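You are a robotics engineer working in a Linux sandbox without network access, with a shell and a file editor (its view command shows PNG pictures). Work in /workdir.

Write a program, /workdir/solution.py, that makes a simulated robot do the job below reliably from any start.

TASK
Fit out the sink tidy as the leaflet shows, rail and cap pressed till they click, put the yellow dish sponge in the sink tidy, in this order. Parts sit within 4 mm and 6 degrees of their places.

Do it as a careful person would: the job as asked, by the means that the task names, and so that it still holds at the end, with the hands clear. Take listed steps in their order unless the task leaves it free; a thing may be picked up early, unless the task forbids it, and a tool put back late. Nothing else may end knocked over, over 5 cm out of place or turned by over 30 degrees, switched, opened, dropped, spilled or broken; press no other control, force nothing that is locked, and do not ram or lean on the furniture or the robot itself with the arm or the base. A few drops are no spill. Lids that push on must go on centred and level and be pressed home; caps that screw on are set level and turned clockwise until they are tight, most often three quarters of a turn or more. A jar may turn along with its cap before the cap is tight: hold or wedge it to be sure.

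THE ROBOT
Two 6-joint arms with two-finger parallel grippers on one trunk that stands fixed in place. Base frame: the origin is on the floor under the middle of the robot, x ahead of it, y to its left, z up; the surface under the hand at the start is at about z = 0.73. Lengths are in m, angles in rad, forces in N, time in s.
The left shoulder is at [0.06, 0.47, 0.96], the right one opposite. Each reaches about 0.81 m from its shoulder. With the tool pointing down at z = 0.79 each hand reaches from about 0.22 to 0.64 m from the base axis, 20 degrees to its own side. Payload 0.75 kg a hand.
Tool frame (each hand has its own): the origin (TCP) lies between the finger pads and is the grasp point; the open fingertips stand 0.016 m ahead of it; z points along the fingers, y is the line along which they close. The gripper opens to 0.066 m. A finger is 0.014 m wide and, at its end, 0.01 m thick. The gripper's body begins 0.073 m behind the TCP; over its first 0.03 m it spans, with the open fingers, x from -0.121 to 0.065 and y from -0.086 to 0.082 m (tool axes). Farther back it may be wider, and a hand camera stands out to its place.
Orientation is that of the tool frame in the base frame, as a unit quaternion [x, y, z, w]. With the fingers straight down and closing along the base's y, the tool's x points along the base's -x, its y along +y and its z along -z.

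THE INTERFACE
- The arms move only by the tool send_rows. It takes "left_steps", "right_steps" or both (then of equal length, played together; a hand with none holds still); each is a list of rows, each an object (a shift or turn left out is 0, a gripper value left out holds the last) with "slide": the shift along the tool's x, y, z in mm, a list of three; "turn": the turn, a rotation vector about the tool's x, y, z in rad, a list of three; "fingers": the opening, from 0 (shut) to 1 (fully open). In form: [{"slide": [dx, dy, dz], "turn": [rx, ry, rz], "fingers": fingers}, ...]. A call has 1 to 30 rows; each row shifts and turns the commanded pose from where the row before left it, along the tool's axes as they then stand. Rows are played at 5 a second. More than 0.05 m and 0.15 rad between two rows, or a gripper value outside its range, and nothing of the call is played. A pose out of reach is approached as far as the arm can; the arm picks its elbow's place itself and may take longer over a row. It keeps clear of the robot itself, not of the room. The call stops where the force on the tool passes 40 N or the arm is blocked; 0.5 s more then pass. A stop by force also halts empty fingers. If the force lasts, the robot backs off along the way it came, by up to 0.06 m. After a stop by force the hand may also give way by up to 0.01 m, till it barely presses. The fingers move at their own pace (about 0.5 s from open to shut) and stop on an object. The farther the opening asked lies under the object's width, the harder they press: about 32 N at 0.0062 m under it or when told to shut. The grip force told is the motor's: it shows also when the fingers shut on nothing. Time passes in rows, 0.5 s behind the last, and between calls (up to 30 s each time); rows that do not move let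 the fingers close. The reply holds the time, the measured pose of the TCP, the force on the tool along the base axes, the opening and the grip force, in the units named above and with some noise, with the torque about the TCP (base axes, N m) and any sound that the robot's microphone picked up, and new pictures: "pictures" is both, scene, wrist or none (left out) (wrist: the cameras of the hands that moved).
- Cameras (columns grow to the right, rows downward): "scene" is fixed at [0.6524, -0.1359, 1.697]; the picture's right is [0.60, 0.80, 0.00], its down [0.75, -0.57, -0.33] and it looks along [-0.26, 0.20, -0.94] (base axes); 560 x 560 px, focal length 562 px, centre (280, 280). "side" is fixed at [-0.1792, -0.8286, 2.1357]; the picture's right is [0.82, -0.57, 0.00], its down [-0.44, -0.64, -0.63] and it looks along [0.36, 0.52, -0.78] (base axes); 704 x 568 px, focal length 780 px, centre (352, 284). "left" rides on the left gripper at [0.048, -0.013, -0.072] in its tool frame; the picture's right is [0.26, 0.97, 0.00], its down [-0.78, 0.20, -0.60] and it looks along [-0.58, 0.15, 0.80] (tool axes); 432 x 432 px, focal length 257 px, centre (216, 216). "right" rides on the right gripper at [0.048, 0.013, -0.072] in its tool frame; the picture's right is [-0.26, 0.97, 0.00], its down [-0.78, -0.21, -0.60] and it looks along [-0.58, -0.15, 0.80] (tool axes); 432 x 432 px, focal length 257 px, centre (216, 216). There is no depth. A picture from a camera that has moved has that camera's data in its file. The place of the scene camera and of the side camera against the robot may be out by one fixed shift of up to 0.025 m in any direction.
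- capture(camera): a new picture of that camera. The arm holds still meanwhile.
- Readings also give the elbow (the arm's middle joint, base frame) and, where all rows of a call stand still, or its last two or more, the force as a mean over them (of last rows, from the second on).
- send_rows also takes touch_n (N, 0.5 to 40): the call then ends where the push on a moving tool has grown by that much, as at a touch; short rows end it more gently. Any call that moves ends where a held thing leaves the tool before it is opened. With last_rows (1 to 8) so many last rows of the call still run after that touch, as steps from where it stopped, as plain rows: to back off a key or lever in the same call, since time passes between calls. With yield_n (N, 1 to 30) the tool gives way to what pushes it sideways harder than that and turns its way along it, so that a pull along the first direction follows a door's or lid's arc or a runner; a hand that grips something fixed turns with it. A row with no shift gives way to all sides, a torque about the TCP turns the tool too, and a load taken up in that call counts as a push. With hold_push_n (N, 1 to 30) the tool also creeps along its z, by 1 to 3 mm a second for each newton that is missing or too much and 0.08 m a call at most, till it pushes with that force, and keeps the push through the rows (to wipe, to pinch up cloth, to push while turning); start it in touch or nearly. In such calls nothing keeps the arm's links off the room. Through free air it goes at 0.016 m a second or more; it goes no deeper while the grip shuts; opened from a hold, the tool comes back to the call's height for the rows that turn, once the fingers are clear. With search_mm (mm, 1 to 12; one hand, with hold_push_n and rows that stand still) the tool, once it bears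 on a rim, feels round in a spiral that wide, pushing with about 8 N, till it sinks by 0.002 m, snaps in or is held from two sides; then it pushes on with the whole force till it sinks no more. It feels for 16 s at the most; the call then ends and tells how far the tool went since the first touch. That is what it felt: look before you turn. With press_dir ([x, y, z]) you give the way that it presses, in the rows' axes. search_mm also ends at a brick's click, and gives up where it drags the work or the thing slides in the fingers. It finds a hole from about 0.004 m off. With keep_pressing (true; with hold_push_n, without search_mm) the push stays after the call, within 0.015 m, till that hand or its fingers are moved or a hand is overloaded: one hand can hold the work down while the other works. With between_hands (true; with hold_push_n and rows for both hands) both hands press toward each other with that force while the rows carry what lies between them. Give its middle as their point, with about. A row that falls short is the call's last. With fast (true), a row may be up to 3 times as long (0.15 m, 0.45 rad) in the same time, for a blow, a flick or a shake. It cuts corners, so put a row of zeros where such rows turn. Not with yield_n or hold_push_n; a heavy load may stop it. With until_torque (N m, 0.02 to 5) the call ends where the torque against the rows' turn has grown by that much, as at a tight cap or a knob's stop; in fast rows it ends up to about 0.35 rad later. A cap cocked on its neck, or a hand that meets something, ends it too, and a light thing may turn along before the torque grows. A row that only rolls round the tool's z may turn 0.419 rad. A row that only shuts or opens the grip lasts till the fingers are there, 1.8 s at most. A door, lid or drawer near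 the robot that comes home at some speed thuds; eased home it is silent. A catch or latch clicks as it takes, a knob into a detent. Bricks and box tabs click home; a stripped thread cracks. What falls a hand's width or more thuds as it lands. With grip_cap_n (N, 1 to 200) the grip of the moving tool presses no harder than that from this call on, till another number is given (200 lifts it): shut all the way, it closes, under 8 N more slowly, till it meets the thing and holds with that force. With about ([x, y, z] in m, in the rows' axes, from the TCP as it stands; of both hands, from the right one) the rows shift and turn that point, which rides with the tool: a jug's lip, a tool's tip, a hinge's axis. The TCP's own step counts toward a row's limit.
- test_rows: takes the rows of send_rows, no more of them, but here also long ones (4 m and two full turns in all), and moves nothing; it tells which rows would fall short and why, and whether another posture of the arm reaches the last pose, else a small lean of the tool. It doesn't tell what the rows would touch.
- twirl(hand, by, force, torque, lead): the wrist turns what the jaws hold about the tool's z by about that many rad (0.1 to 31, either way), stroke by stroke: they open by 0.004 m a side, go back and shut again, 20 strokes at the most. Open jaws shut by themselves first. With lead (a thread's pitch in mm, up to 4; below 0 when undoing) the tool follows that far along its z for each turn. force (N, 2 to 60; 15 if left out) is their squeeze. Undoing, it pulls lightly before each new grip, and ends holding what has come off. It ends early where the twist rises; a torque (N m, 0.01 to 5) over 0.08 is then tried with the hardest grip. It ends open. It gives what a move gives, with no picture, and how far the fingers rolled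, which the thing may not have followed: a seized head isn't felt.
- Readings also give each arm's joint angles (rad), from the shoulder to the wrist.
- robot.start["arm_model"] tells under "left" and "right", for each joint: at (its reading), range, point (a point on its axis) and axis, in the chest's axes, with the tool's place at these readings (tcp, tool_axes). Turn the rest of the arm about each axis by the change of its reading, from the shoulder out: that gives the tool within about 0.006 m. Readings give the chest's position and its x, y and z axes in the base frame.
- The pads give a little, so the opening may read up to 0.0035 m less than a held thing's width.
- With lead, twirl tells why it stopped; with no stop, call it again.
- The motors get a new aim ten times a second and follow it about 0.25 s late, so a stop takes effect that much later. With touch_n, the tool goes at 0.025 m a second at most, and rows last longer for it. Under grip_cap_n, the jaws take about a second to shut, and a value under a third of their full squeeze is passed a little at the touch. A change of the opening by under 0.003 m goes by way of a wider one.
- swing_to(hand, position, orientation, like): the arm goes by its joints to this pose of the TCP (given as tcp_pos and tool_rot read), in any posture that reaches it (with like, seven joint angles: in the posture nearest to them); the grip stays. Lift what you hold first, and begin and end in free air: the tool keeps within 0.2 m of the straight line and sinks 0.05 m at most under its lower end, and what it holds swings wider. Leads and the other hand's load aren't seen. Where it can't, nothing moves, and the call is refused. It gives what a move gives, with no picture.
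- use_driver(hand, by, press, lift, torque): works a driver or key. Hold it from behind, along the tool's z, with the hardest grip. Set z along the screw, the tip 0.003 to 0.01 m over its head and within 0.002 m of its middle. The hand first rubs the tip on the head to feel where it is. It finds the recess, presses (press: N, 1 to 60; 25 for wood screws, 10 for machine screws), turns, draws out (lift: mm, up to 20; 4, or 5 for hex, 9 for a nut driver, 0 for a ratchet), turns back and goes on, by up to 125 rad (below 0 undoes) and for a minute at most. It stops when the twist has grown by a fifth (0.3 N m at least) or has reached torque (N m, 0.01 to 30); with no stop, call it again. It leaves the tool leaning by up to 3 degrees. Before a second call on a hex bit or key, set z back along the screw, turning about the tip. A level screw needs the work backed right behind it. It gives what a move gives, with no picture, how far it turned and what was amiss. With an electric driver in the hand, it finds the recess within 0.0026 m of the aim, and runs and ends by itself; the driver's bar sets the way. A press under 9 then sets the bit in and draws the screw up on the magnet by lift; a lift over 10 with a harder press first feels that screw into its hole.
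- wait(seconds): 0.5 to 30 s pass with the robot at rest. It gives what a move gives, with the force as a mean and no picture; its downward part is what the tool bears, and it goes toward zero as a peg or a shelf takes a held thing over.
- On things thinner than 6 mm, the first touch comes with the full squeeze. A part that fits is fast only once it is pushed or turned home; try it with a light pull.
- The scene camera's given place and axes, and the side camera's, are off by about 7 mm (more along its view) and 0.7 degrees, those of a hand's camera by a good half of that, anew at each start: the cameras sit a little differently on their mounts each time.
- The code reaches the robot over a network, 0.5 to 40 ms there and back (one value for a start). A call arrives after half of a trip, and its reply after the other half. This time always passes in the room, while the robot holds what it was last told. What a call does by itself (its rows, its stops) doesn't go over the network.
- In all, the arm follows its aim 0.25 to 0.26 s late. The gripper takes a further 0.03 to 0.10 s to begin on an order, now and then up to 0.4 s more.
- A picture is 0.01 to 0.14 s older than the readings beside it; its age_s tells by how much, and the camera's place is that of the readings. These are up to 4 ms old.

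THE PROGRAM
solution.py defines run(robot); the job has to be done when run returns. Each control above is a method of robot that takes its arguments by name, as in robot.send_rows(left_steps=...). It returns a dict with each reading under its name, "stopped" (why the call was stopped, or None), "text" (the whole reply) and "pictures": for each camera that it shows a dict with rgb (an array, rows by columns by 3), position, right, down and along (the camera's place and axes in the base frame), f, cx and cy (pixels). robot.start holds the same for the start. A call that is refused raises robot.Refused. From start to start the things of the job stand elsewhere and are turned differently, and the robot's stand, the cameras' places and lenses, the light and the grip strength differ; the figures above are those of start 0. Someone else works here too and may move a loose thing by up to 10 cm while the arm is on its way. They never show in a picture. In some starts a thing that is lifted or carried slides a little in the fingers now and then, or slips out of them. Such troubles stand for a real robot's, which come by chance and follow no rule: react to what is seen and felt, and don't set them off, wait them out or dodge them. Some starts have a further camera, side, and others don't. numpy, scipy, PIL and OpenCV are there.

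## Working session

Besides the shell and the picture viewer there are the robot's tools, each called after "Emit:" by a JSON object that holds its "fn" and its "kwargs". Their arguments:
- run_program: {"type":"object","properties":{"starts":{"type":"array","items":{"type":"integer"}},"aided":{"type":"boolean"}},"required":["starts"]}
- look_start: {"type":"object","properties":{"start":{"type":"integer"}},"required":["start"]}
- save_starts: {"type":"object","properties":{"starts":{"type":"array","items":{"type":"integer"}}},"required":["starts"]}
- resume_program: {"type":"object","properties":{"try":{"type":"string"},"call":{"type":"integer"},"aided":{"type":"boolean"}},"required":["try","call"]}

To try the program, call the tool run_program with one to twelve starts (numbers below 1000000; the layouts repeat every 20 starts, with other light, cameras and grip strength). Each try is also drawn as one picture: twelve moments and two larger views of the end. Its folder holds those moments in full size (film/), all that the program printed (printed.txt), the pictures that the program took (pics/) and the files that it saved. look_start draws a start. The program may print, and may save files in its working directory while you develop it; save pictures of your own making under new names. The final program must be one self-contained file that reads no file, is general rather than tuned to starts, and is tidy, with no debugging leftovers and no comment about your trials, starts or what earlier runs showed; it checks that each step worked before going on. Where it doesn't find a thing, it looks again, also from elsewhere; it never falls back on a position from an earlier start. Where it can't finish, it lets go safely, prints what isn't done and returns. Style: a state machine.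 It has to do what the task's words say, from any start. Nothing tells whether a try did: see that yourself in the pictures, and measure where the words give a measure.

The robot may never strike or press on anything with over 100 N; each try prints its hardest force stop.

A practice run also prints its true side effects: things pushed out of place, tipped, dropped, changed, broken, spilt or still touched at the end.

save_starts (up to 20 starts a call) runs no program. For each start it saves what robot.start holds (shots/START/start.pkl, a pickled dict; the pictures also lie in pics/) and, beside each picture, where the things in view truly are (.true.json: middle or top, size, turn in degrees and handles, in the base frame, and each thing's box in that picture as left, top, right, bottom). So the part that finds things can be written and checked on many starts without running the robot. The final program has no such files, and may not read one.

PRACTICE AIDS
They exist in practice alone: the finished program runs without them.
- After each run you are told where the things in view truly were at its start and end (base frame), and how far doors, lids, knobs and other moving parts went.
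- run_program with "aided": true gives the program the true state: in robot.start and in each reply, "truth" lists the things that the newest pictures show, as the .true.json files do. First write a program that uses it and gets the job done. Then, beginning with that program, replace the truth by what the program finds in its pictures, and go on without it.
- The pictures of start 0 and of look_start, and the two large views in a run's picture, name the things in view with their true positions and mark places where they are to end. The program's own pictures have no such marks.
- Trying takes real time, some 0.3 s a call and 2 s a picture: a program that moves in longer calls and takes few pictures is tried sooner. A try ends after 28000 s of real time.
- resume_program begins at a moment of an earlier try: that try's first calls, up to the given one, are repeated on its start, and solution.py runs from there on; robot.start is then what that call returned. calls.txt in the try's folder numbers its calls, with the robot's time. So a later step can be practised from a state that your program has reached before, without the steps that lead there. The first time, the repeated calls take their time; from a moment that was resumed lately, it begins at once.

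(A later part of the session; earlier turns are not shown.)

```bash
cd /workdir && cat src/k_job.py
```

```text
# ---------------------------------------------------------------- the job

LARGE_THINGS = ("leaflet", "tidy", "block", "rail", "sponge", "bowl", "grid", "bottle", "brush")
THINGS = LARGE_THINGS + ("cap",)
LOOKOUTS = [("right", PARK["right"])] + [(hand, backward(hand, tool_pose((0.36, side * y, 1.0), 0, -15 * DEG)))
                                         for y in (0.08, 0.3) for hand, side in zip(HANDS[::-1], (-1, 1))]
MOST_VISITS = 16
TUG = 0.009
DRIFT_IN_HAND = spread((0.5, 0.2, 0.5), (0.25, 0.6, 0.3))
DRIFT_AT_REST = spread((0.15, 0.15, 0), (0, 0, 0.1))


def squared(grasp, local):
    """A thing's pose in the hand once the fingers have drawn it to their middle and turned it square."""
    for axis in grasp.square:
        way = local[:3, axis]
        local = pose(rot(np.cross(way, way * [1, 0, 1]))) @ local
    return shift(0, -(local @ grasp.T)[1, 3], 0) @ local


class Job:
    """The state machine: each state does its part, checks it and returns the next state."""

    def __init__(self, robot):
        self.robot, self.belief = robot, Belief(robot.start)
        self.arms = {hand: Arm(robot, self.belief, hand) for hand in HANDS}
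        self.step, self.hand, self.eyes = STEPS[0], "left", ()
        self.grasps, self.seat, self.origin, self.ground = {}, None, None, None
        self.done, self.passed, self.fast, self.strays = set(), set(), set(), set()
        self.exercises = list(product(HANDS, ("grid", "tidy")))
        self.attempts, self.setbacks, self.sides = Counter(), Counter(), {}
        self.visit, self.misses, self.stopping = 0, 0, False

    def run(self):
        state, visits = self.survey, Counter()
        while state:
            key = (self.step.name, self.step.base, self.stopping, state)
            self.visit = visits[key] = visits[key] + 1
            note("STATE", state.__name__, self.step.name, self.hand)  # dev
            try:
                state = state() if self.visit <= MOST_VISITS else self.give_up
            except Exception as error:
                note_error()  # dev
                print(f"{state.__name__} broke off: {error!r}")
                state = None if state == self.let_go else self.give_up if self.stopping else self.seek
        left = [step.name for step in self.review()]
        print("Not done: " + ", ".join(left) if left else "The tidy is fitted out and the sponge is in it.")

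    # ---- what the states share

    @property
    def arm(self):
        return self.arms[self.hand]

    @property
    def grasp(self):
        return self.grasps[self.hand]

    @property
    def in_hand(self):
        return self.belief.local[self.step.name]

    def holding(self):
        return (0.3 if self.step.soft else 0.55) * self.grasp.width < self.arm.width < self.grasp.width + 0.004

    def load(self, hand):
        """The shape of what a hand holds and its pose in the hand, if there is any."""
        belief = self.belief
        return next(((SHAPES[name], belief.local[name]) for name in belief.things if belief.parent[name] == hand), None)

    def turn_to_holder(self):
        """Turns to the hand that holds something; tells whether there is one."""
        self.hand = next((hand for hand in HANDS if self.load(hand)), self.hand)
        return bool(self.load(self.hand))

    def planner(self, step):
        return Planner(self.belief, step, self.ground, self.setbacks[step.name])

    def review(self):
        """The steps still to do; a part is judged strictly at first, and less so once it has passed."""
        def lenience(name):
            return 1 if name in self.passed else min(0.6 + 0.1 * self.attempts[name], 1)
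        self.done = {step.name for step in STEPS if step.is_home(self.belief, lenience(step.name))
                     and (step.name in self.fast or not step.clicks)}
        self.passed |= self.done
        return [step for step in STEPS if step.name not in self.done]

    def capture(self, *cameras):
        belief = self.belief
        belief.take(self.robot.wait(seconds=0.5))
        return [belief.view(name, belief.listen(self.robot.capture(camera=name))["pictures"][name]) for name in cameras]

    def look(self, *cameras):
        """Brings the belief up to date; tells for each thing in sight whether it was found."""
        for name in self.belief.trackable():
            self.belief.loosen(name, DRIFT_IN_HAND if self.belief.parent[name] in HANDS else DRIFT_AT_REST)
        views = self.capture(*cameras)
        note_before(self, views)  # dev
        found = track(self.belief, views)
        holder = self.belief.parent["rail"] if "rail" in self.belief.things else None
        if holder in HANDS and (OTHER[holder] in cameras or found.get("rail") is False):
            unroll(self.belief, views)
        note_after(self, views)  # dev
        return found

    def find(self, views, name, area=WORK_AREA):
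        """Searches for a thing; one that was lost may lie in any way, or have dropped into its holder."""
        holders = [IN_BLOCK] * (name == "rail")
        if name == "bowl":
            area = around(self.belief.pose("sponge"), 0.1) if "sponge" in self.belief.things else area
        if name not in self.strays:
            return discover(self.belief, views, name, area, rests_of(name)[:name != "rail"], holders)
        holders += [(step.base, step.seats[0][1]) for step in STEPS if step.name == name]
        return discover(self.belief, views, name, area, rests_of(name), holders)

    def lose(self, name):
        self.belief.forget(name)
        self.strays.add(name)

    def travel(self, hand, q):
        """Takes a hand, with what it holds, through free air to these joint angles."""
        if abs(q - self.arms[hand].q).max() < 0.05:
            return True
        load = self.load(hand)
        path = Room(self.belief, hand).route(q, load)
        return path is not None and self.arms[hand].follow(path, step=0.025 if load else 0.04, rest=2)

    def park(self):
        return all([self.travel(hand, PARK[hand]) for hand in (OTHER[self.hand], self.hand)])

    def watch(self, hands, targets, shunned=np.zeros(3)):
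        """Takes the best placed of these hands to where its camera sees the target points; gives the camera."""
        _, q, hand = by_cost(best_viewpoint(self.belief, hand, targets, shunned) + (hand,) for hand in hands)[0]
        note("watch", hand, _)  # dev
        if q is None or not self.arms[hand].grip(FULL_WIDTH) or not self.travel(hand, q):
            return ()
        return (hand,)

    def study(self, hands, name):
        """Takes pictures of where a thing is, from close by and from the scene camera."""
        self.park()
        T = raised(self.belief.pose(name), 0.02)
        shunned = self.sides.pop(name, np.zeros(3))
        views = self.capture("scene", *self.watch(hands, apply(T, SHAPES[name].dots[::20]), shunned))
        self.sides[name] = views[-1].T[:3, 2] * (name in self.strays)
        return views

    def opening(self, T):
        """The opening that leaves most room on both sides of the fingers at this tool pose; None if there is none."""
        room, q = Room(self.belief, self.hand, without=[self.step.name]), self.belief.joints_for(self.hand, T)
        widths = np.linspace(self.grasp.wide, self.grasp.loose, 4)
        free = [min(room.clearance(q, width), (width - self.grasp.width) / 2) + 0.05 * width for width in widths]
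        return widths[np.argmax(free)] if room.clearance(q, widths[-1]) > -BRUSH_BY - 0.002 else None

    def grasp_pose(self):
        return self.belief.pose(self.step.name) @ self.grasp.T

    def home_pose(self, height):
        """The tool pose that has the held thing so far above its seat."""
        return raised(self.belief.pose(self.step.base) @ self.seat @ inv(self.in_hand), height)

    def misfit(self):
        """How the held thing stands off its seat."""
        return gap(self.belief.pose(self.step.base) @ self.seat, self.belief.pose(self.step.name))

    def sink(self, height):
        """Lowers the held thing to a height over its seat; tells how far short it stays."""
        self.arm.glide(self.arm.pose, raised(self.arm.pose, height - self.misfit()[2]))
        note("sink", height / MM, self.misfit() / spread(1, 1))  # dev
        return self.misfit()[2] - height

    # ---- states: finding the things

    def survey(self):
        """Clears the view, and finds out how the hand cameras sit from where they see the fingers."""
        for hand, arm in self.arms.items():
            arm.swing(PARK[hand])
        for view in self.capture(*HANDS):
            self.belief.fit([view], [(view.name, "finger+"), (view.name, "finger-")])
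        return self.seek

    def seek(self):
        """Searches for the things whose place is not known, from one viewpoint after another."""
        belief, first = self.belief, self.misses // 2 % len(LOOKOUTS)
        for hand, q in LOOKOUTS[first:] + LOOKOUTS[:first]:
            if not (self.park() and self.travel(hand, q)):
                continue
            scene, *close = self.capture("scene", *HANDS)
            note_before(self, [scene] + close)  # dev
            for views, names in (([scene], LARGE_THINGS), ([scene] + close, THINGS)):
                track(belief, views)
                for name in names:
                    if name not in belief.things:
                        self.find(views, name)
            note_after(self, [scene] + close)  # dev
            if all(name in belief.things for name in ["tidy"] + [step.name for step in STEPS]):
                return self.calibrate
        return self.give_up

    def calibrate(self):
        """Lets each hand's camera see the larger parts from close by, which shows how its arm is out."""
        while self.exercises:
            hand, name = self.exercises.pop()
            views = self.study([hand], name)
            note_before(self, views)  # dev
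            track(self.belief, views)
            note_after(self, views)  # dev
        return self.choose

    def inspect(self):
        """Sees from close by how a thing lies that was lost and found again; two misses in a row start a new search."""
        belief = self.belief
        name = min(self.strays.intersection(belief.things))
        T, views = belief.pose(name), self.study(HANDS, name)
        note_before(self, views)  # dev
        belief.forget(name)
        track(belief, views)
        found = self.find(views, name, around(T @ shift(SHAPES[name].middle), 0.12))
        if found and name == "rail" and belief.parent[name] is None:
            unroll(belief, views)
        note_after(self, views)  # dev
        self.misses = 0 if found else self.misses + 1
        if not found and self.misses % 2 == 0:
            return self.seek
        if not found:
            belief.things.append(name)
        self.strays.remove(name)
        return self.choose

    def choose(self):
        """Checks all things with the hands out of the way, and plans the next move."""
        belief = self.belief
        if self.turn_to_holder():
            return self.carry
        if self.stopping or not self.park():
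            return self.give_up
        if belief.sound == "pop":
            self.fast.discard(self.step.name if self.step.clicks else "rail")
        belief.sound = None
        missing = [name for name, found in self.look("scene").items() if not found and name not in self.done]
        for name in missing:
            self.lose(name)
        if missing:
            return self.seek
        if self.strays.intersection(belief.things):
            return self.inspect
        if not self.review():
            return None
        if "sponge" not in self.done and "bowl" in belief.things:
            discover(belief, self.capture("scene"), "bowl", around(belief.pose("bowl"), 0.12))
        if self.ground is None:
            self.ground = known_ground(belief)
        step, hand, grasp = self.planner(self.review()[0]).plan()
        self.attempts[step.name] += 1
        if hand is None:
            return self.choose if self.attempts[step.name] < 6 else self.give_up
        self.step, self.hand, self.grasps[hand] = step, hand, grasp
        return self.approach

    # ---- states: taking a thing

    def approach(self):
        """Goes to a hand's width from the thing and sees whether all is still as planned."""
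        goal = self.grasp_pose()
        start = self.belief.joints_for(self.hand, backed(goal))
        if not (self.arm.grip(self.grasp.wide) and self.travel(self.hand, start)):
            self.setbacks[self.step.name] += 1
            return self.choose
        found = self.look(self.hand, "scene")
        if not found.get(self.step.name):
            self.strays.add(self.step.name)
            self.setbacks[self.step.name] += 1
        moved = norm(gap(goal, self.grasp_pose()) * [1, 1, 1, 0.1, 0.1, 0.1])
        wanted = self.step.name in [step.name for step in self.review()[:1]]
        return self.line_up if wanted and found.get(self.step.name) and moved < 0.015 else self.choose

    def line_up(self):
        """Brings the open fingers in line with the thing."""
        goal = backed(self.grasp_pose(), NEAR)
        if not (self.opening(self.grasp_pose()) and self.arm.arrive(goal, goal[:3, 2], tolerance=1.5 * MM, tries=3)):
            return self.retreat
        found = self.look(self.hand, "scene")
        off = norm((inv(self.arm.pose) @ self.grasp_pose())[:2, 3])
        if not found.get(self.step.name):
            self.strays.add(self.step.name)
        if not found.get(self.step.name) or off > 0.015 or self.visit % 5 == 0:
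            return self.retreat
        return self.take if off < 2.5 * MM else self.line_up

    def take(self):
        """Goes around the thing and shuts the fingers on it."""
        belief, step, arm = self.belief, self.step, self.arm
        width = self.opening(self.grasp_pose())
        if width is None or not (width == self.grasp.wide or arm.grip(width)):
            return self.retreat
        arm.glide(arm.pose, backed(arm.pose, -(inv(arm.pose) @ self.grasp_pose())[2, 3]), 0.004, touch_n=18)
        self.look(self.hand)
        local = inv(arm.pose) @ belief.pose(step.name)
        note("before shut", gap(np.eye(4), local @ self.grasp.T) / spread(1, 1), "open", width / MM)  # dev
        if norm((local @ self.grasp.T)[:3, 3]) > (10 if step.soft else 5) * MM:
            return self.retreat
        arm.grip(0, grip_cap_n=8 if step.soft else 200)
        note("width", arm.width / MM)  # dev
        if not self.holding():
            arm.grip(width, grip_cap_n=200)
            return self.retreat
        handed, self.eyes = belief.parent[step.name] in HANDS, (self.hand,)
        if not handed:
            self.origin = belief.parent[step.name], belief.local[step.name]
        nearly_home = step.base and step.is_home(belief, 2.5) and not step.clicks and step.name != "sponge"
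        if nearly_home:
            there = inv(belief.pose(step.base)) @ belief.pose(step.name)
            self.seat = min((seat for _, seat in step.seats), key=lambda seat: norm(gap(seat, there)))
        self.fast.discard(step.name)
        self.passed.discard(step.name)
        belief.hang(step.name, self.hand, squared(self.grasp, local), spread((1, 0.4, 1), (0.6, 1.2, 0.7)))
        return self.hand_off if handed else self.judge if nearly_home else self.lift

    def retreat(self):
        """Backs the empty hand off for a new plan."""
        self.setbacks[self.step.name] += 1
        self.arm.line(backed(self.arm.pose), step=0.01, learn=False)
        return self.choose

    def lift(self):
        """Lifts the thing and sees how it sits in the fingers."""
        self.arm.line(raised(self.arm.pose, LIFT), step=0.008, rest=2)
        if self.origin[0]:
            self.belief.loosen(self.origin[0], spread((2, 2, 0), (0, 0, 1)))
        if not self.holding():
            return self.recover
        self.look(self.hand, "scene")
        return self.carry

    def offer(self):
        """Holds out a thing that this hand cannot seat, for the other hand to take."""
        _, q, grasp = self.planner(self.step).handover(self.hand, replace(self.grasp, T=inv(self.in_hand)))
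        if q is None:
            return self.give_up
        self.travel(self.hand, q)
        if not self.holding():
            return self.recover
        self.belief.loosen(self.step.name, spread(1, 3))
        self.look(self.hand, "scene")
        self.hand = OTHER[self.hand]
        self.grasps[self.hand] = grasp
        return self.approach

    def hand_off(self):
        """Takes the first hand away from a thing that the second now holds."""
        giver = self.arms[OTHER[self.hand]]
        giver.grip(self.grasps[giver.hand].wide, grip_cap_n=200)
        giver.line(backed(giver.pose), step=0.01, learn=False)
        if not self.holding():
            return self.recover
        self.belief.loosen(self.step.name, spread((1, 0, 1), 2))
        self.look(*HANDS, "scene")
        return self.carry

    # ---- states: seating it

    def carry(self):
        """Takes the thing to just above its seat."""
        belief, step = self.belief, self.step
        self.eyes = (self.hand,)
        self.travel(OTHER[self.hand], PARK[OTHER[self.hand]])
        _, self.seat = plan_place(Room(belief, self.hand), step, replace(self.grasp, T=inv(self.in_hand)))
        if self.seat is None:
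            return self.give_up if self.stopping else self.offer
        arrived = self.travel(self.hand, belief.joints_for(self.hand, self.home_pose(step.depth + HOVER)))
        if not self.holding():
            return self.recover
        self.look(self.hand, "scene")
        if not arrived or norm(self.misfit()[:2]) > 0.02:
            return self.carry
        return self.call_helper if step.watched and step.base else self.aim

    def call_helper(self):
        """Has the other hand's camera watch where the thing meets its seat."""
        T = self.belief.pose(self.step.name)
        points = apply(T, MM * np.array(self.step.watched or [(0, 0, 0)]))
        self.eyes = (self.hand,) + self.watch([OTHER[self.hand]], np.vstack([points, points - HOVER * UP]), T[:3, 1])
        if not self.holding():
            return self.recover
        self.look(*self.eyes, "scene")
        return self.aim

    def aim(self):
        """Lines the thing up with its seat until the pictures agree."""
        step = self.step
        self.arm.arrive(self.home_pose(step.depth + 0.004), -UP, self.in_hand[:3, 3], step.play)
        if not self.holding():
            return self.recover
        found = self.look(*self.eyes)
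        note("aimed", self.misfit() / spread(1, 1), "doubt", self.belief.doubt(step.name, step.base) / MM)  # dev
        if found.get(step.base) is False or norm(self.misfit()[:2]) > 0.02:
            self.look(self.hand, "scene")
            return self.carry
        return self.insert if norm(self.misfit() * [1, 1, 0, 0.05, 0.05, 0.05]) < 1.6 * step.play else self.aim

    def insert(self):
        """Lowers the thing, first just far enough to feel whether it catches on a rim."""
        step = self.step
        if self.sink(step.depth - 0.009) > 0.0065:
            return self.withdraw
        self.sink(-0.001 if step.clicks else SKIM)
        return self.press if step.clicks else self.judge

    def judge(self):
        """Sees whether the thing is down and in the middle of its place."""
        if not self.holding():
            return self.recover
        self.look(*self.eyes)
        off = self.misfit()
        note("   seen", off / spread(1, 1))  # dev
        if off[2] > SKIM + 2 * self.step.play + 0.002:
            return self.withdraw
        return self.release if norm(off[:2]) < self.step.play * (0.8 + 0.15 * self.visit) else self.centre

    def centre(self):
        """Shifts the thing, just clear of the floor, to the middle of its place."""
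        for _ in range(4):
            self.arm.line(self.home_pose(SKIM), step=0.002)
            note("centre", self.misfit() / spread(1, 1))  # dev
            if norm(self.misfit()[:2]) < 0.7 * self.step.play:
                break
        return self.judge

    def press(self):
        """Presses harder and harder until the part clicks."""
        step, arm, belief = self.step, self.arm, self.belief
        rest = arm.command
        if not self.holding():
            return self.recover
        for force in (4, 8, 10):
            pressed = arm.push(rest, force, self.in_hand[:3, 3])
            note("press", force, self.misfit() / spread(1, 1), arm.reply[self.hand + "_mean force"], belief.sound)  # dev
            if belief.sound == "snap" or not pressed or norm(self.misfit()[:2]) > 0.006:
                break
        if pressed:
            arm.push(rest, 0, self.in_hand[:3, 3])
        self.look(*self.eyes)
        note("   seen", self.misfit() / spread(1, 1))  # dev
        return self.release if belief.sound == "snap" else self.tug

    def tug(self):
        """Tries with a light pull whether a part is fast though no click was heard: its base then comes along.

        A part that stays loose again and again is let go in its seat, to be taken with a fresh grip.
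        """
        step, arm, belief = self.step, self.arm, self.belief
        down, pressed = arm.pose, self.misfit()[:3]
        arm.line(raised(down, TUG), step=0.002, learn=False)
        if not self.holding():
            return self.recover
        views = self.capture(*self.eyes, "scene")
        before, rise = belief.save(), self.misfit()[2] - pressed[2]
        note_before(self, views)  # dev
        belief.loosen(step.base, spread((2, 2, 5), (2, 2, 0.5)))
        belief.loosen(step.name, spread(0.5, 1.5))
        belief.fit(views, belief.trackable())
        came_along = rise > TUG / 3 and self.misfit()[2] - pressed[2] < rise / 2
        note("tug", pressed / MM, rise / MM, self.misfit() / spread(1, 1), came_along)  # dev
        note_after(self, views)  # dev
        belief.restore(before)
        belief.sound = "snap" if came_along else None
        if not came_along and (self.visit % 3 or norm(pressed) > 0.004):
            return self.withdraw
        arm.line(down, step=0.002, learn=False)
        belief.loosen(step.base, spread((3, 3, 0), (0, 0, 1)))
        self.look(*self.eyes)
        return self.release

    def withdraw(self):
        """Lifts a thing that caught, for another try."""
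        self.arm.line(raised(self.arm.pose, self.step.depth + HOVER - self.misfit()[2]), step=0.004, learn=False)
        if not self.holding():
            return self.recover
        self.belief.loosen(self.step.name, spread((1, 0, 1), 1.5))
        return self.call_helper

    def release(self):
        """Opens the fingers, lets the thing settle on its seat and backs the hand off."""
        belief, step, arm = self.belief, self.step, self.arm
        local, seat = inv(belief.pose(step.base)) @ belief.pose(step.name), step.seats[0][1]
        arm.grip(self.opening(arm.pose) or self.grasp.loose, grip_cap_n=200)
        spot = seat[:3, 3] if step.clicks else [*local[:2, 3], seat[2, 3]]
        settled = pose(rz(yaw_of(local @ inv(seat))) @ seat[:3, :3], spot)
        stands = step.name in ROUND and tilt_of(seat) < 1 and not step.clicks
        sigma = spread((2.5, 2.5, 0.5), (0.25, 0.25, 2)) if stands else spread((1.5, 1.5, 1), 1.5) * step.play / MM
        belief.hang(step.name, step.base, local if tilt_of(seat) > 1 else settled, sigma)
        self.travel(OTHER[self.hand], PARK[OTHER[self.hand]])
        arm.line(backed(arm.pose), step=0.01, rest=2)
        return self.check

    def check(self):
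        """Sees where the thing has come to stand, and notes whether its catch has held."""
        step = self.step
        if self.belief.sound == "snap":
            self.fast.add(step.name)
        for name in self.belief.trackable():
            self.belief.loosen(name, spread((1, 1, 0), (0, 0, 0.5)))
        found = self.look(self.hand, "scene")
        note("RESULT", step.name, found.get(step.name), self.misfit() / spread(1, 1))  # dev
        if not found.get(step.name):
            self.lose(step.name)
            return self.seek
        self.review()
        return self.choose

    # ---- states: when things go wrong

    def recover(self):
        """Clears the hand that a thing has slipped out of."""
        note("SLIP", self.step.name, self.belief.pose(self.step.name)[:3, 3])  # dev
        print(f"The {self.step.name} is no longer in the fingers.")
        self.lose(self.step.name)
        self.arm.line(raised(self.arm.pose, 0.05), step=0.01, learn=False)
        self.arm.grip(FULL_WIDTH, grip_cap_n=200)
        return self.seek

    def give_up(self):
        """Takes a held thing back to where it came from."""
        first, self.stopping = not self.stopping, True
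        if self.turn_to_holder() and first:
            self.step = self.step.towards(*self.origin)
            return self.carry
        return self.let_go

    def let_go(self):
        """Lowers what is still held until it touches, opens the fingers and clears the hands."""
        arm, load = self.arm, self.load(self.hand)
        if load:
            height = lowest(load[0], arm.pose @ load[1]) - TABLE_Z
            arm.line(raised(arm.pose, -height), step=0.004, learn=False, touch_n=10)
            arm.grip(self.grasp.wide, grip_cap_n=200)
            self.belief.hang(self.step.name, None, self.belief.pose(self.step.name), spread(10, 10))
            arm.line(backed(arm.pose), step=0.01)
        self.park()


def run(robot):
    Job(robot).run()
```

```bash
cd /workdir && cat dev/q14.py; sed -n 1,140p src/j_steps.py
```

```text
# misfit of a part over the looks of a run
exec(open("/workdir/dev/lib.py").read())
r,name,a,b=sys.argv[1],sys.argv[2],int(sys.argv[3]),int(sys.argv[4])
st=[s for s in STEPS if s.name==name][0]
for k in range(a,b+1):
    try: B,V,d=load_look(r,k)
    except FileNotFoundError: break
    if name not in B.things: continue
    L=inv(B.pose(st.base))@B.pose(name)
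    print(k,d['step'],[v.name[0] for v in V],B.parent[name],(L[:3,3]-st.seats[0][1][:3,3])/MM,'tilt %.1f'%(tilt_of(L)/DEG),'doubt %.1f'%(B.doubt(name,st.base)/MM))
# ---------------------------------------------------------------- the steps of the leaflet

def seats(points, count, tilts=(0,), half_length=0, rests=(UPRIGHT,)):
    """Poses of a thing on its base, each with a cost for being tilted or off the first point."""
    return [((norm(np.subtract(point, points[0])) / 32) ** 2 + (tilt / 25) ** 2,
             shift(MM * (point + UP * half_length * abs(np.sin(tilt * DEG)))) @ spin @ pose(ry(tilt * DEG)) @ rest)
            for point, spin, tilt, rest in product(points, spins(count), tilts, rests)]


PITCHES = (-30, -15, 0, 10, 20, 30, 40)
LEANING = PITCHES + (-42, 48, 58)
STEEP = LEANING + (-135, -120, -105, -88, -70, -55, 70, 88, 105, 120)
ON_BAR = [(0, 0, 114.6), (-30, 0, 114.6), (30, 0, 114.6)]


def both_ways(*angles):
    return sorted({side * angle for angle in angles for side in (1, -1)})


@dataclass(eq=False)
class Grasp:
    cost: float
    T: np.ndarray       # the tool's pose in the thing's frame
    width: float        # between the fingers
    square: tuple       # the thing's axes that shut fingers turn square to the line along which they close
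    firm: bool          # good enough to seat the thing, not only to hand it over

    @property
    def wide(self):
        return min(self.width + 0.02, FULL_WIDTH)

    @property
    def loose(self):
        return self.width + 0.009


def grasps(width, points, depths=(0,), yaws=(0,), pitches=PITCHES, rolls=(0,), cost=0, square=(2,), firm=True):
    """Grasps that reach so far past a point; leaning and later choices cost more."""
    return [Grasp(cost + aside + (pitch / 45) ** 2 + (roll / 35) ** 2 + (depths[0] - depth) / 8,
                  tool_pose(T[:3, 3], yaw * DEG, pitch * DEG, roll * DEG) @ shift(0, 0, depth * MM),
                  width * MM, square, firm)
            for (aside, T), depth, yaw, pitch, roll in product(seats(points, 1), depths, yaws, pitches, rolls)]


@dataclass(eq=False)
class Step:
    name: str
    base: str           # the thing that it goes into or onto, or None for the table
    seats: list         # (cost, pose on the base) when it is home
    symmetry: list
    grasps: list
    depth: float        # from first meeting the base to being home
    play: float         # how well it has to be aimed
    clicks: bool = False
    watched: tuple = ()     # points of it that its own hand's camera cannot see
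    soft: bool = False
    slack: tuple = (3.4 * MM, 5 * DEG)

    def towards(self, base, local):
        """The same move, but to another place."""
        return replace(self, base=base, seats=[(0, local @ spin) for spin in self.symmetry], clicks=False,
                       depth=self.depth if base else 0.01, play=self.play if base else 3 * MM)

    def is_home(self, belief, lenience):
        if self.name not in belief.things or self.base not in belief.things or belief.parent[self.name] in HANDS:
            return False
        local = inv(belief.pose(self.base)) @ belief.pose(self.name)
        turn = wrap(yaw_of(local), np.pi) if self.name in ("grid", "rail") else 0
        tilt = wrap(tilt_of(local), np.pi / 2) if self.name == "sponge" else tilt_of(local)
        errors = norm((local[:3, 3] - self.seats[0][1][:3, 3]) * [1, 1, 0.6]), np.hypot(tilt, turn)
        return all(error < lenience * limit for error, limit in zip(errors, self.slack))


STEPS = [
    Step("grid", "tidy", seats([(-31.1, 0, 5)], 2), spins(2),
         grasps(11.6, [(87, 0, 53), (87, 12, 53), (87, -12, 53)], yaws=(90, -90), pitches=LEANING + (-55, 70),
                square=(1, 2)),
         depth=0.031, play=1.2 * MM),
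    Step("rail", "tidy", seats([(-31.1, 73.6, 7.5)], 2), spins(2),
         grasps(14.4, ON_BAR[:2], (3.6, -10), pitches=PITCHES + (48,), rolls=both_ways(0, 15, 28, 40), square=(0,))
         + grasps(14.4, ON_BAR, (-4, -9, -12.5), pitches=both_ways(0, 20, 40),
                  rolls=both_ways(55, 68, 78, 88, 100, 115), square=(0,), firm=False)
         + grasps(7.4, [(75, 0, 70), (75, 0, 40)], (0, -9, -12), (90, -90), both_ways(50, 70, 90, 110, 130),
                  both_ways(0, 25), cost=6, firm=False),
         depth=0.0295, play=1.0 * MM, clicks=True, watched=((-75, 0, 3), (75, 0, 3)),
         slack=(8 * MM, 8 * DEG)),
    Step("bottle", "tidy", seats([(94.7, 31.4, 5)], 24), spins(24),
         grasps(51.4, [(0, 0, 68)], (0, -10), pitches=STEEP)
         + grasps(51.4, [(0, 0, 40), (0, 0, 15)], (-5,), pitches=STEEP, cost=3),
         depth=0.031, play=1.2 * MM),
    Step("cap", "bottle", seats([(0, 0, 97.5)], 24), spins(24), grasps(27.2, [(0, 0, 11)], (-8.5, -12), pitches=STEEP),
         depth=0.0095, play=1.0 * MM, clicks=True, slack=(8 * MM, 14 * DEG)),
    Step("brush", "tidy", seats([(94.9, -31.2, 5)], 24), spins(24),
         grasps(37.4, [(0, 0, 64)], (-6, -11), pitches=STEEP)
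         + grasps(46, [(0, 0, 30), (0, 0, 14)], (-6,), pitches=STEEP, cost=3),
         depth=0.031, play=1.0 * MM),
    Step("sponge", "tidy", seats([(-31, 0, 12), (-45, 0, 12), (-15, 0, 12), (-45, 0, 22), (-15, 0, 22)], 24,
                                 (0, -25, 25), 43, rests_of("sponge")[:3]), spins(2),
         grasps(54, [(0, 0, 29), (-15, 0, 29), (15, 0, 29)], pitches=LEANING, square=(0, 2))
         + grasps(54, [(0, 0, 29), (-20, 0, 29), (20, 0, 29)], (0, -5), (0,), LEANING, both_ways(15, 28),
                  cost=3, square=(0, 2))
         + grasps(32, [(0, 0, 16), (-20, 0, 16), (20, 0, 16)], (-20,), (0, 180), LEANING, both_ways(65, 90, 115),
                  square=(0, 1)),
         depth=0.024, play=4 * MM, soft=True, slack=(48 * MM, 35 * DEG)),
]
IN_BLOCK = ("block", shift(0, 0, 0.008))
HOVER = 0.015
NEAR = 0.035
LIFT = 0.05
SKIM = 0.002
EASY, HARD, HAND_BACK = 2.5, 9.0, 25.0


def plan_place(room, step, grasp):
    """The cost and the pose of the seat that a hand with this grasp gets into and out of with most ease."""
    base, options = room.belief.pose(step.base), []

    def joints(T):
        return room.belief.joints_for(room.hand, T)
    for cost, seat in step.seats if grasp.firm or not step.base else ():
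        T = base @ seat @ grasp.T
        if strain(joints(T)) < np.inf:
            options.append((cost + max(strain(joints(near)) for near in (T, raised(T, LIFT), backed(T))), seat))

    def tightness(seat):
        T, worst = base @ seat @ grasp.T, 0
        for near in [T] + [move(T, k * BACK_OFF / 3) for k in (1, 2, 3) for move in (raised, backed)]:
            worst = max(worst, crowding(room.clearance(joints(near), grasp.loose))) if worst < np.inf else worst
        return worst
    return cheapest(options, tightness)


def free_spots(belief, name, rest, ground):
    """Poses of a thing on the known and free part of the table: some midway between the arms, some handy for one."""
    dots = np.vstack([apply(belief.pose(other), SHAPES[other].dots) for other in belief.things if other != name])
    corners = apply(rest, SHAPES[name].points)
    low, high = corners.min(0)[:2], corners.max(0)[:2]
    spots = np.mgrid[0.2:0.7:0.02, -0.5:0.5:0.02].reshape(2, -1).T
    reach = np.array([norm(spots - SHOULDER[hand][:2], axis=1) for hand in HANDS])
    turns = [0] if name in ROUND and rest is UPRIGHT else np.arange(0, 360, 45) * DEG
```

```bash
cd /workdir && grep -n "STATE\|RESULT" runs/033_start114/log.txt | tail -90; ls runs/033_start114 | head -100 | tr '\n' ' '
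```

```text
126:152 223s STATE take bottle right
131:156 229s STATE lift bottle right
132:157 232s STATE recover bottle right
134:159 235s STATE seek bottle right
139:164 242s STATE calibrate bottle right
140:164 242s STATE choose bottle right
143:166 245s STATE inspect bottle right
151:171 252s STATE choose bottle right
156:176 258s STATE approach bottle right
159:181 272s STATE line_up bottle right
164:190 284s STATE take bottle right
169:194 289s STATE lift bottle right
172:198 293s STATE carry bottle right
175:203 303s STATE aim bottle right
181:211 316s STATE insert bottle right
184:213 321s STATE judge bottle right
188:215 322s STATE release bottle right
189:217 326s STATE check bottle right
192:220 328s RESULT bottle True [-0.9 0.3 -0.3 -0.0 -0.1 -0.3]
193:220 328s STATE choose bottle right
197:225 335s STATE approach bottle left
200:230 343s STATE line_up bottle left
204:236 349s STATE take bottle left
209:240 355s STATE lift bottle left
212:244 359s STATE carry bottle left
215:248 365s STATE aim bottle left
221:256 378s STATE insert bottle left
224:258 384s STATE judge bottle left
228:260 385s STATE release bottle left
229:262 390s STATE check bottle left
232:265 392s RESULT bottle True [-1.0 0.5 0.9 -0.2 0.3 -0.0]
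233:265 392s STATE choose bottle left
237:270 399s STATE approach cap right
240:275 412s STATE line_up cap right
245:284 423s STATE take cap right
250:288 428s STATE lift cap right
253:292 432s STATE carry cap right
256:296 440s STATE aim cap right
264:310 465s STATE insert cap right
267:312 469s STATE press cap right
273:316 473s STATE release cap right
274:318 478s STATE check cap right
277:321 479s RESULT cap True [-0.1 -0.3 -0.3 -1.0 0.3 0.2]
278:321 479s STATE choose cap right
284:326 488s STATE approach brush right
287:331 504s STATE line_up brush right
292:340 515s STATE take brush right
297:344 521s STATE lift brush right
300:348 525s STATE carry brush right
303:353 536s STATE aim brush right
308:358 544s STATE insert brush right
311:360 548s STATE judge brush right
315:362 549s STATE release brush right
316:364 554s STATE check brush right
319:367 555s RESULT brush True [-1.0 1.0 -0.6 -0.1 -0.1 -0.7]
320:367 555s STATE choose brush right
324:372 562s STATE approach brush left
327:377 572s STATE line_up brush left
332:386 582s STATE take brush left
337:390 588s STATE lift brush left
340:394 592s STATE carry brush left
344:398 602s STATE aim brush left
351:409 620s STATE insert brush left
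354:411 627s STATE judge brush left
361:413 628s STATE release brush left
362:415 635s STATE check brush left
365:418 636s RESULT brush True [-1.0 -0.0 0.4 -0.0 0.0 0.3]
366:418 636s STATE choose brush left
370:423 644s STATE approach sponge left
373:428 669s STATE line_up sponge left
379:440 686s STATE take sponge left
384:444 693s STATE lift sponge left
392:448 697s STATE carry sponge left
400:452 708s STATE aim sponge left
408:457 717s STATE insert sponge left
411:459 723s STATE judge sponge left
418:461 724s STATE release sponge left
419:463 731s STATE check sponge left
422:466 732s RESULT sponge True [-2.4 -5.7 -29.7 23.7 -9.3 1.7]
423:466 732s STATE choose sponge left
427:469 738s STATE approach bottle left
430:474 748s STATE line_up bottle left
434:480 755s STATE take bottle left
439:484 762s STATE judge bottle left
443:486 764s STATE centre bottle left
448:490 772s STATE judge bottle left
452:492 773s STATE release bottle left
453:494 778s STATE check bottle left
456:497 779s RESULT bottle True [-1.2 0.2 1.0 0.1 0.2 0.6]
457:497 779s STATE choose bottle left
calls.pkl calls.txt film film.png log.txt look000.pkl look001.pkl look002.pkl look003.pkl look004.pkl look005.pkl look006.pkl look007.pkl look008.pkl look009.pkl look010.pkl look011.pkl look012.pkl look013.pkl look014.pkl look015.pkl look016.pkl look017.pkl look018.pkl look019.pkl look020.pkl look021.pkl look022.pkl look023.pkl look024.pkl look025.pkl look026.pkl look027.pkl look028.pkl look029.pkl look030.pkl look031.pkl look032.pkl look033.pkl look034.pkl look035.pkl look036.pkl look037.pkl look038.pkl look039.pkl look040.pkl look041.pkl look042.pkl look043.pkl look044.pkl look045.pkl look046.pkl look047.pkl look048.pkl look049.pkl look050.pkl look051.pkl look052.pkl look053.pkl look054.pkl look055.pkl look056.pkl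 look057.pkl look058.pkl look059.pkl look060.pkl look061.pkl look062.pkl look063.pkl look064.pkl look065.pkl look066.pkl look067.pkl look068.pkl look069.pkl look070.pkl look071.pkl look072.pkl look073.pkl look074.pkl look075.pkl look076.pkl look077.pkl look078.pkl look079.pkl look080.pkl look081.pkl look082.pkl look083.pkl look084.pkl look085.pkl look086.pkl look087.pkl look088.pkl look089.pkl look090.pkl look091.pkl look092.pkl look093.pkl pics 
```

```bash
cd /workdir && ./py dev/q14.py 033_start114 bottle 30 95
```

```text
30 bottle ['s'] None [-400.6   -60.2    -4.22] tilt 0.4 doubt 0.5
31 bottle ['s', 'r'] None [-400.31  -60.6    -3.97] tilt 0.4 doubt 0.4
32 bottle ['s'] None [-400.39  -60.55   -3.89] tilt 0.4 doubt 0.5
33 bottle ['r', 's'] None [-400.31  -60.6    -3.93] tilt 0.4 doubt 0.5
34 bottle ['r', 's'] None [-400.32  -60.56   -3.93] tilt 0.4 doubt 0.5
35 bottle ['r'] None [-400.35  -60.56   -3.93] tilt 0.4 doubt 0.8
36 bottle ['r', 's'] right [-400.57  -61.75   40.1 ] tilt 0.3 doubt 0.7
37 bottle ['r', 's'] right [ -85.34 -154.06    9.57] tilt 0.4 doubt 0.3
38 bottle ['r'] right [ -81.36 -151.27    9.86] tilt 0.3 doubt 0.4
39 bottle ['r'] right [ -81.28 -150.57   -4.27] tilt 0.1 doubt 0.4
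40 bottle ['r', 's'] None [ -81.42 -150.49   -5.57] tilt 0.3 doubt 0.3
41 bottle ['s'] None [ -81.3  -150.34   -5.54] tilt 0.3 doubt 0.3
42 bottle ['l', 's'] None [ -81.03 -150.42   -5.54] tilt 0.4 doubt 0.2
43 bottle ['l', 's'] None [ -81.   -150.37   -5.5 ] tilt 0.4 doubt 0.2
44 bottle ['l'] None [ -80.98 -150.35   -5.51] tilt 0.4 doubt 0.3
45 bottle ['l', 's'] left [ -78.3  -147.22   35.36] tilt 1.3 doubt 0.4
46 bottle ['l', 's'] left [-2.99 -3.4  51.15] tilt 1.2 doubt 0.2
47 bottle ['l'] left [ 0.63 -0.2  34.23] tilt 0.2 doubt 0.2
48 bottle ['l'] left [0.16 0.91 1.82] tilt 0.1 doubt 0.2
49 bottle ['l', 's'] tidy [0.43 1.07 0.95] tilt 0.3 doubt 0.3
50 bottle ['s'] tidy [0.4  1.15 0.96] tilt 0.3 doubt 0.3
51 cap ['r', 's'] tidy [0.15 1.26 0.92] tilt 0.3 doubt 0.3
52 cap ['r', 's'] tidy [0.07 1.36 0.94] tilt 0.3 doubt 0.3
53 cap ['r'] tidy [0.07 1.36 0.94] tilt 0.3 doubt 0.3
54 cap ['r', 's'] tidy [-0.04  1.59  0.96] tilt 0.3 doubt 0.3
55 cap ['r', 's'] tidy [-0.3   1.08  0.91] tilt 0.3 doubt 0.2
56 cap ['r'] tidy [-0.34  1.03  0.88] tilt 0.3 doubt 0.2
57 cap ['r'] tidy [0.91 1.3  0.98] tilt 0.3 doubt 0.2
58 cap ['r', 's'] tidy [1.8  1.66 0.96] tilt 0.3 doubt 0.3
59 cap ['s'] tidy [1.93 1.83 0.96] tilt 0.3 doubt 0.3
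60 brush ['r', 's'] tidy [1.92 2.05 0.91] tilt 0.3 doubt 0.3
61 brush ['r', 's'] tidy [1.89 2.3  0.88] tilt 0.2 doubt 0.3
62 brush ['r'] tidy [1.86 2.33 0.87] tilt 0.2 doubt 0.3
63 brush ['r', 's'] tidy [1.82 2.48 0.85] tilt 0.2 doubt 0.3
64 brush ['r', 's'] tidy [1.92 2.54 0.84] tilt 0.2 doubt 0.3
65 brush ['r'] tidy [1.93 2.53 0.84] tilt 0.2 doubt 0.3
66 brush ['r'] tidy [1.94 2.52 0.84] tilt 0.2 doubt 0.4
67 brush ['r', 's'] tidy [2.17 2.04 0.83] tilt 0.2 doubt 0.4
68 brush ['s'] tidy [2.32 2.24 0.83] tilt 0.2 doubt 0.3
69 brush ['l', 's'] tidy [2.25 2.21 0.85] tilt 0.2 doubt 0.4
70 brush ['l', 's'] tidy [2.21 2.24 0.86] tilt 0.2 doubt 0.4
71 brush ['l'] tidy [2.22 2.23 0.86] tilt 0.2 doubt 0.4
72 brush ['l', 's'] tidy [2.21 2.25 0.86] tilt 0.2 doubt 0.4
73 brush ['l', 's'] tidy [2.29 1.6  0.79] tilt 0.3 doubt 0.3
74 brush ['l'] tidy [2.27 1.58 0.77] tilt 0.3 doubt 0.3
75 brush ['l'] tidy [2.24 1.27 0.71] tilt 0.4 doubt 0.2
76 brush ['l', 's'] tidy [2.19 1.67 0.7 ] tilt 0.4 doubt 0.3
77 brush ['s'] tidy [2.15 1.99 0.7 ] tilt 0.4 doubt 0.3
78 sponge ['l', 's'] tidy [2.15 2.2  0.67] tilt 0.4 doubt 0.3
79 sponge ['l', 's'] tidy [2.21 2.41 0.68] tilt 0.4 doubt 0.3
80 sponge ['l'] tidy [2.21 2.41 0.68] tilt 0.4 doubt 0.3
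81 sponge ['l', 's'] tidy [2.2  2.63 0.68] tilt 0.4 doubt 0.3
82 sponge ['l', 's'] tidy [2.36 2.39 0.68] tilt 0.4 doubt 0.3
83 sponge ['l'] tidy [2.35 2.39 0.68] tilt 0.4 doubt 0.3
84 sponge ['l'] tidy [2.36 2.39 0.68] tilt 0.4 doubt 0.4
85 sponge ['l', 's'] tidy [2.55 2.51 0.67] tilt 0.4 doubt 1.0
86 sponge ['s'] tidy [2.45 2.33 0.66] tilt 0.4 doubt 0.4
87 bottle ['l', 's'] tidy [2.37 2.6  0.67] tilt 0.3 doubt 0.2
88 bottle ['l', 's'] tidy [2.41 2.47 0.71] tilt 0.4 doubt 0.2
89 bottle ['l'] tidy [2.47 2.06 0.79] tilt 0.4 doubt 0.1
90 bottle ['l'] left [1.71 1.79 0.59] tilt 0.1 doubt 0.2
91 bottle ['l'] left [0.06 0.39 1.92] tilt 0.1 doubt 0.2
92 bottle ['l', 's'] tidy [0.15 1.16 1.02] tilt 0.2 doubt 0.3
93 bottle ['s'] tidy [0.19 1.26 1.01] tilt 0.2 doubt 0.3
```

```bash
cd /workdir && sed -n 365,460p runs/033_start114/log.txt | cut -c1-220
```

```text
418 636s RESULT brush True [-1.0 -0.0 0.4 -0.0 0.0 0.3]
418 636s STATE choose brush left
421 642s   support tidy 114/86 block 75/100 rail 78/97 sponge 26/100 grid 42/95 brush 10/80 cap 27/100 bottle 17/88
421 642s   look#77 scene
423 644s direct sponge 2.67 left
423 644s STATE approach sponge left
428 669s   support tidy 119/86 block 75/100 rail 78/97 sponge 94/93 grid 42/95 brush 10/80 cap 28/100 bottle 17/88
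428 669s   look#78 left scene
428 669s STATE line_up sponge left
431 674s   arrive [4.0 -0.9 0.5] [-0.1 -0.2 1.0]
434 680s   arrive [1.4 -0.6 1.6] [-0.319 -0.166 0.100]
437 685s   arrive [-1.1 0.5 -1.3] [0.113 0.020 0.104]
440 686s   support tidy 114/84 block 75/100 rail 78/98 sponge 124/84 grid 43/95 brush 10/70 cap 28/100 bottle 16/93
440 686s   look#79 left scene
440 686s STATE take sponge left
443 690s   support sponge 143/73
443 690s   look#80 left
443 690s before shut [1.9 0.2 0.6 0.2 -0.8 -0.1] open 66.00
444 693s width 41.80
444 693s STATE lift sponge left
448 697s   support tidy 114/85 block 75/100 rail 78/97 sponge 111/46 grid 42/92 brush 10/70 cap 28/100 bottle 16/93
448 697s   support tidy 114/85 block 75/100 rail 78/97 grid 42/92 brush 10/70 cap 28/100 bottle 16/93
448 697s   support sponge 111/46
448 697s   loose hands 0.47 0.47
448 697s   refind sponge 0 111 0.47
448 697s   refind sponge 0.12 155 0.42
448 697s   look#81 left scene
448 697s STATE carry sponge left
452 708s   support tidy 183/94 block 107/100 sponge 111/51 grid 36/93 brush 8/87 bottle 9/88
452 708s   support tidy 76/81 block 75/100 grid 20/90 brush 8/87 bottle 10/90
452 708s   support tidy 109/100 block 32/100 sponge 111/51 grid 16/93
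452 708s   loose hands 0.79 0.80
452 708s   refind sponge 0 111 0.53
452 708s   refind sponge 0.12 150 0.45
452 708s   look#82 left scene
452 708s STATE aim sponge left
455 716s   arrive [-3.6 -0.6 -2.2] [0.414 0.204 -0.483]
457 717s   support tidy 112/99 block 31/100 sponge 111/50 grid 17/88
457 717s   loose hands 0.79 0.79
457 717s   refind sponge 0 111 0.51
457 717s   refind sponge 0.12 150 0.47
457 717s   look#83 left
457 717s aimed [-3.7 -0.7 25.7 0.3 0.3 -0.4] doubt 0.26
457 717s STATE insert sponge left
458 721s sink 15.00 [-3.3 -1.7 15.4 0.3 0.3 -0.4]
459 723s sink 2.00 [-2.3 -2.8 2.5 0.2 0.1 -0.4]
459 723s STATE judge sponge left
461 724s   support tidy 98/100 block 25/100 sponge 104/55 grid 63/98
461 724s   loose hands 0.84 0.83
461 724s   refind sponge 0 104 0.54
461 724s   refind sponge 0.12 147 0.39
461 724s   look#84 left
461 724s    seen [-1.8 -2.6 2.5 0.3 0.1 -0.2]
461 724s STATE release sponge left
463 731s STATE check sponge left
466 732s   support tidy 206/95 block 122/100 rail 123/84 sponge 84/90 grid 94/90 brush 8/100
466 732s   look#85 left scene
466 732s RESULT sponge True [-2.4 -5.7 -29.7 23.7 -9.3 1.7]
466 732s STATE choose sponge left
469 738s   support tidy 115/84 block 75/100 rail 76/96 sponge 18/100 grid 32/90 brush 10/90 cap 28/100 bottle 17/82
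469 738s   look#86 scene
469 738s direct bottle 0.85 left
469 738s STATE approach bottle left
474 748s   support tidy 235/82 block 142/99 rail 77/97 sponge 35/87 grid 44/88 brush 38/92 cap 70/93 bottle 59/88
474 748s   look#87 left scene
474 748s STATE line_up bottle left
477 754s   arrive [-0.4 0.1 1.2] [-0.036 0.248 0.843]
480 755s   support tidy 214/81 block 146/100 rail 77/92 sponge 26/100 grid 34/93 brush 33/94 cap 73/95 bottle 64/94
480 755s   look#88 left scene
480 755s STATE take bottle left
483 760s   support tidy 116/74 block 44/100 rail 12/75 sponge 17/88 grid 1/100 brush 12/75 cap 86/83 bottle 67/83
483 760s   look#89 left
483 760s before shut [-3.7 0.6 -1.7 -0.2 -0.7 0.0] open 66.00
484 762s width 50.40
484 762s STATE judge bottle left
486 764s   support tidy 107/75 block 42/100 rail 22/72 sponge 12/100 cap 88/67 bottle 46/91
486 764s   look#90 left
486 764s    seen [-1.7 1.8 0.6 0.0 0.1 0.7]
486 764s STATE centre bottle left
487 766s centre [-0.5 1.0 0.8 0.5 0.2 0.3]
488 768s centre [-1.3 -0.3 0.5 -0.3 0.0 -0.3]
489 770s centre [1.1 0.0 2.6 0.2 -0.2 -0.1]
490 772s centre [-0.3 -0.2 1.4 0.0 0.0 0.2]
490 772s STATE judge bottle left
492 773s   support tidy 109/79 block 40/100 rail 25/84 sponge 12/100 brush 9/100 cap 91/70 bottle 49/91
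492 773s   look#91 left
492 773s    seen [-0.4 0.1 1.9 0.0 0.1 0.1]
492 773s STATE release bottle left
494 778s STATE check bottle left
497 779s   support tidy 217/85 block 142/100 rail 77/94 sponge 33/83 grid 39/92 brush 40/96 cap 62/96 bottle 67/82
497 779s   look#92 left scene
497 779s RESULT bottle True [-1.2 0.2 1.0 0.1 0.2 0.6]
497 779s STATE choose bottle left
500 785s   support tidy 109/88 block 75/100 rail 76/96 sponge 17/100 grid 32/93 brush 10/90 cap 28/100 bottle 19/89
500 785s   look#93 scene
500 785s END real 843s
```

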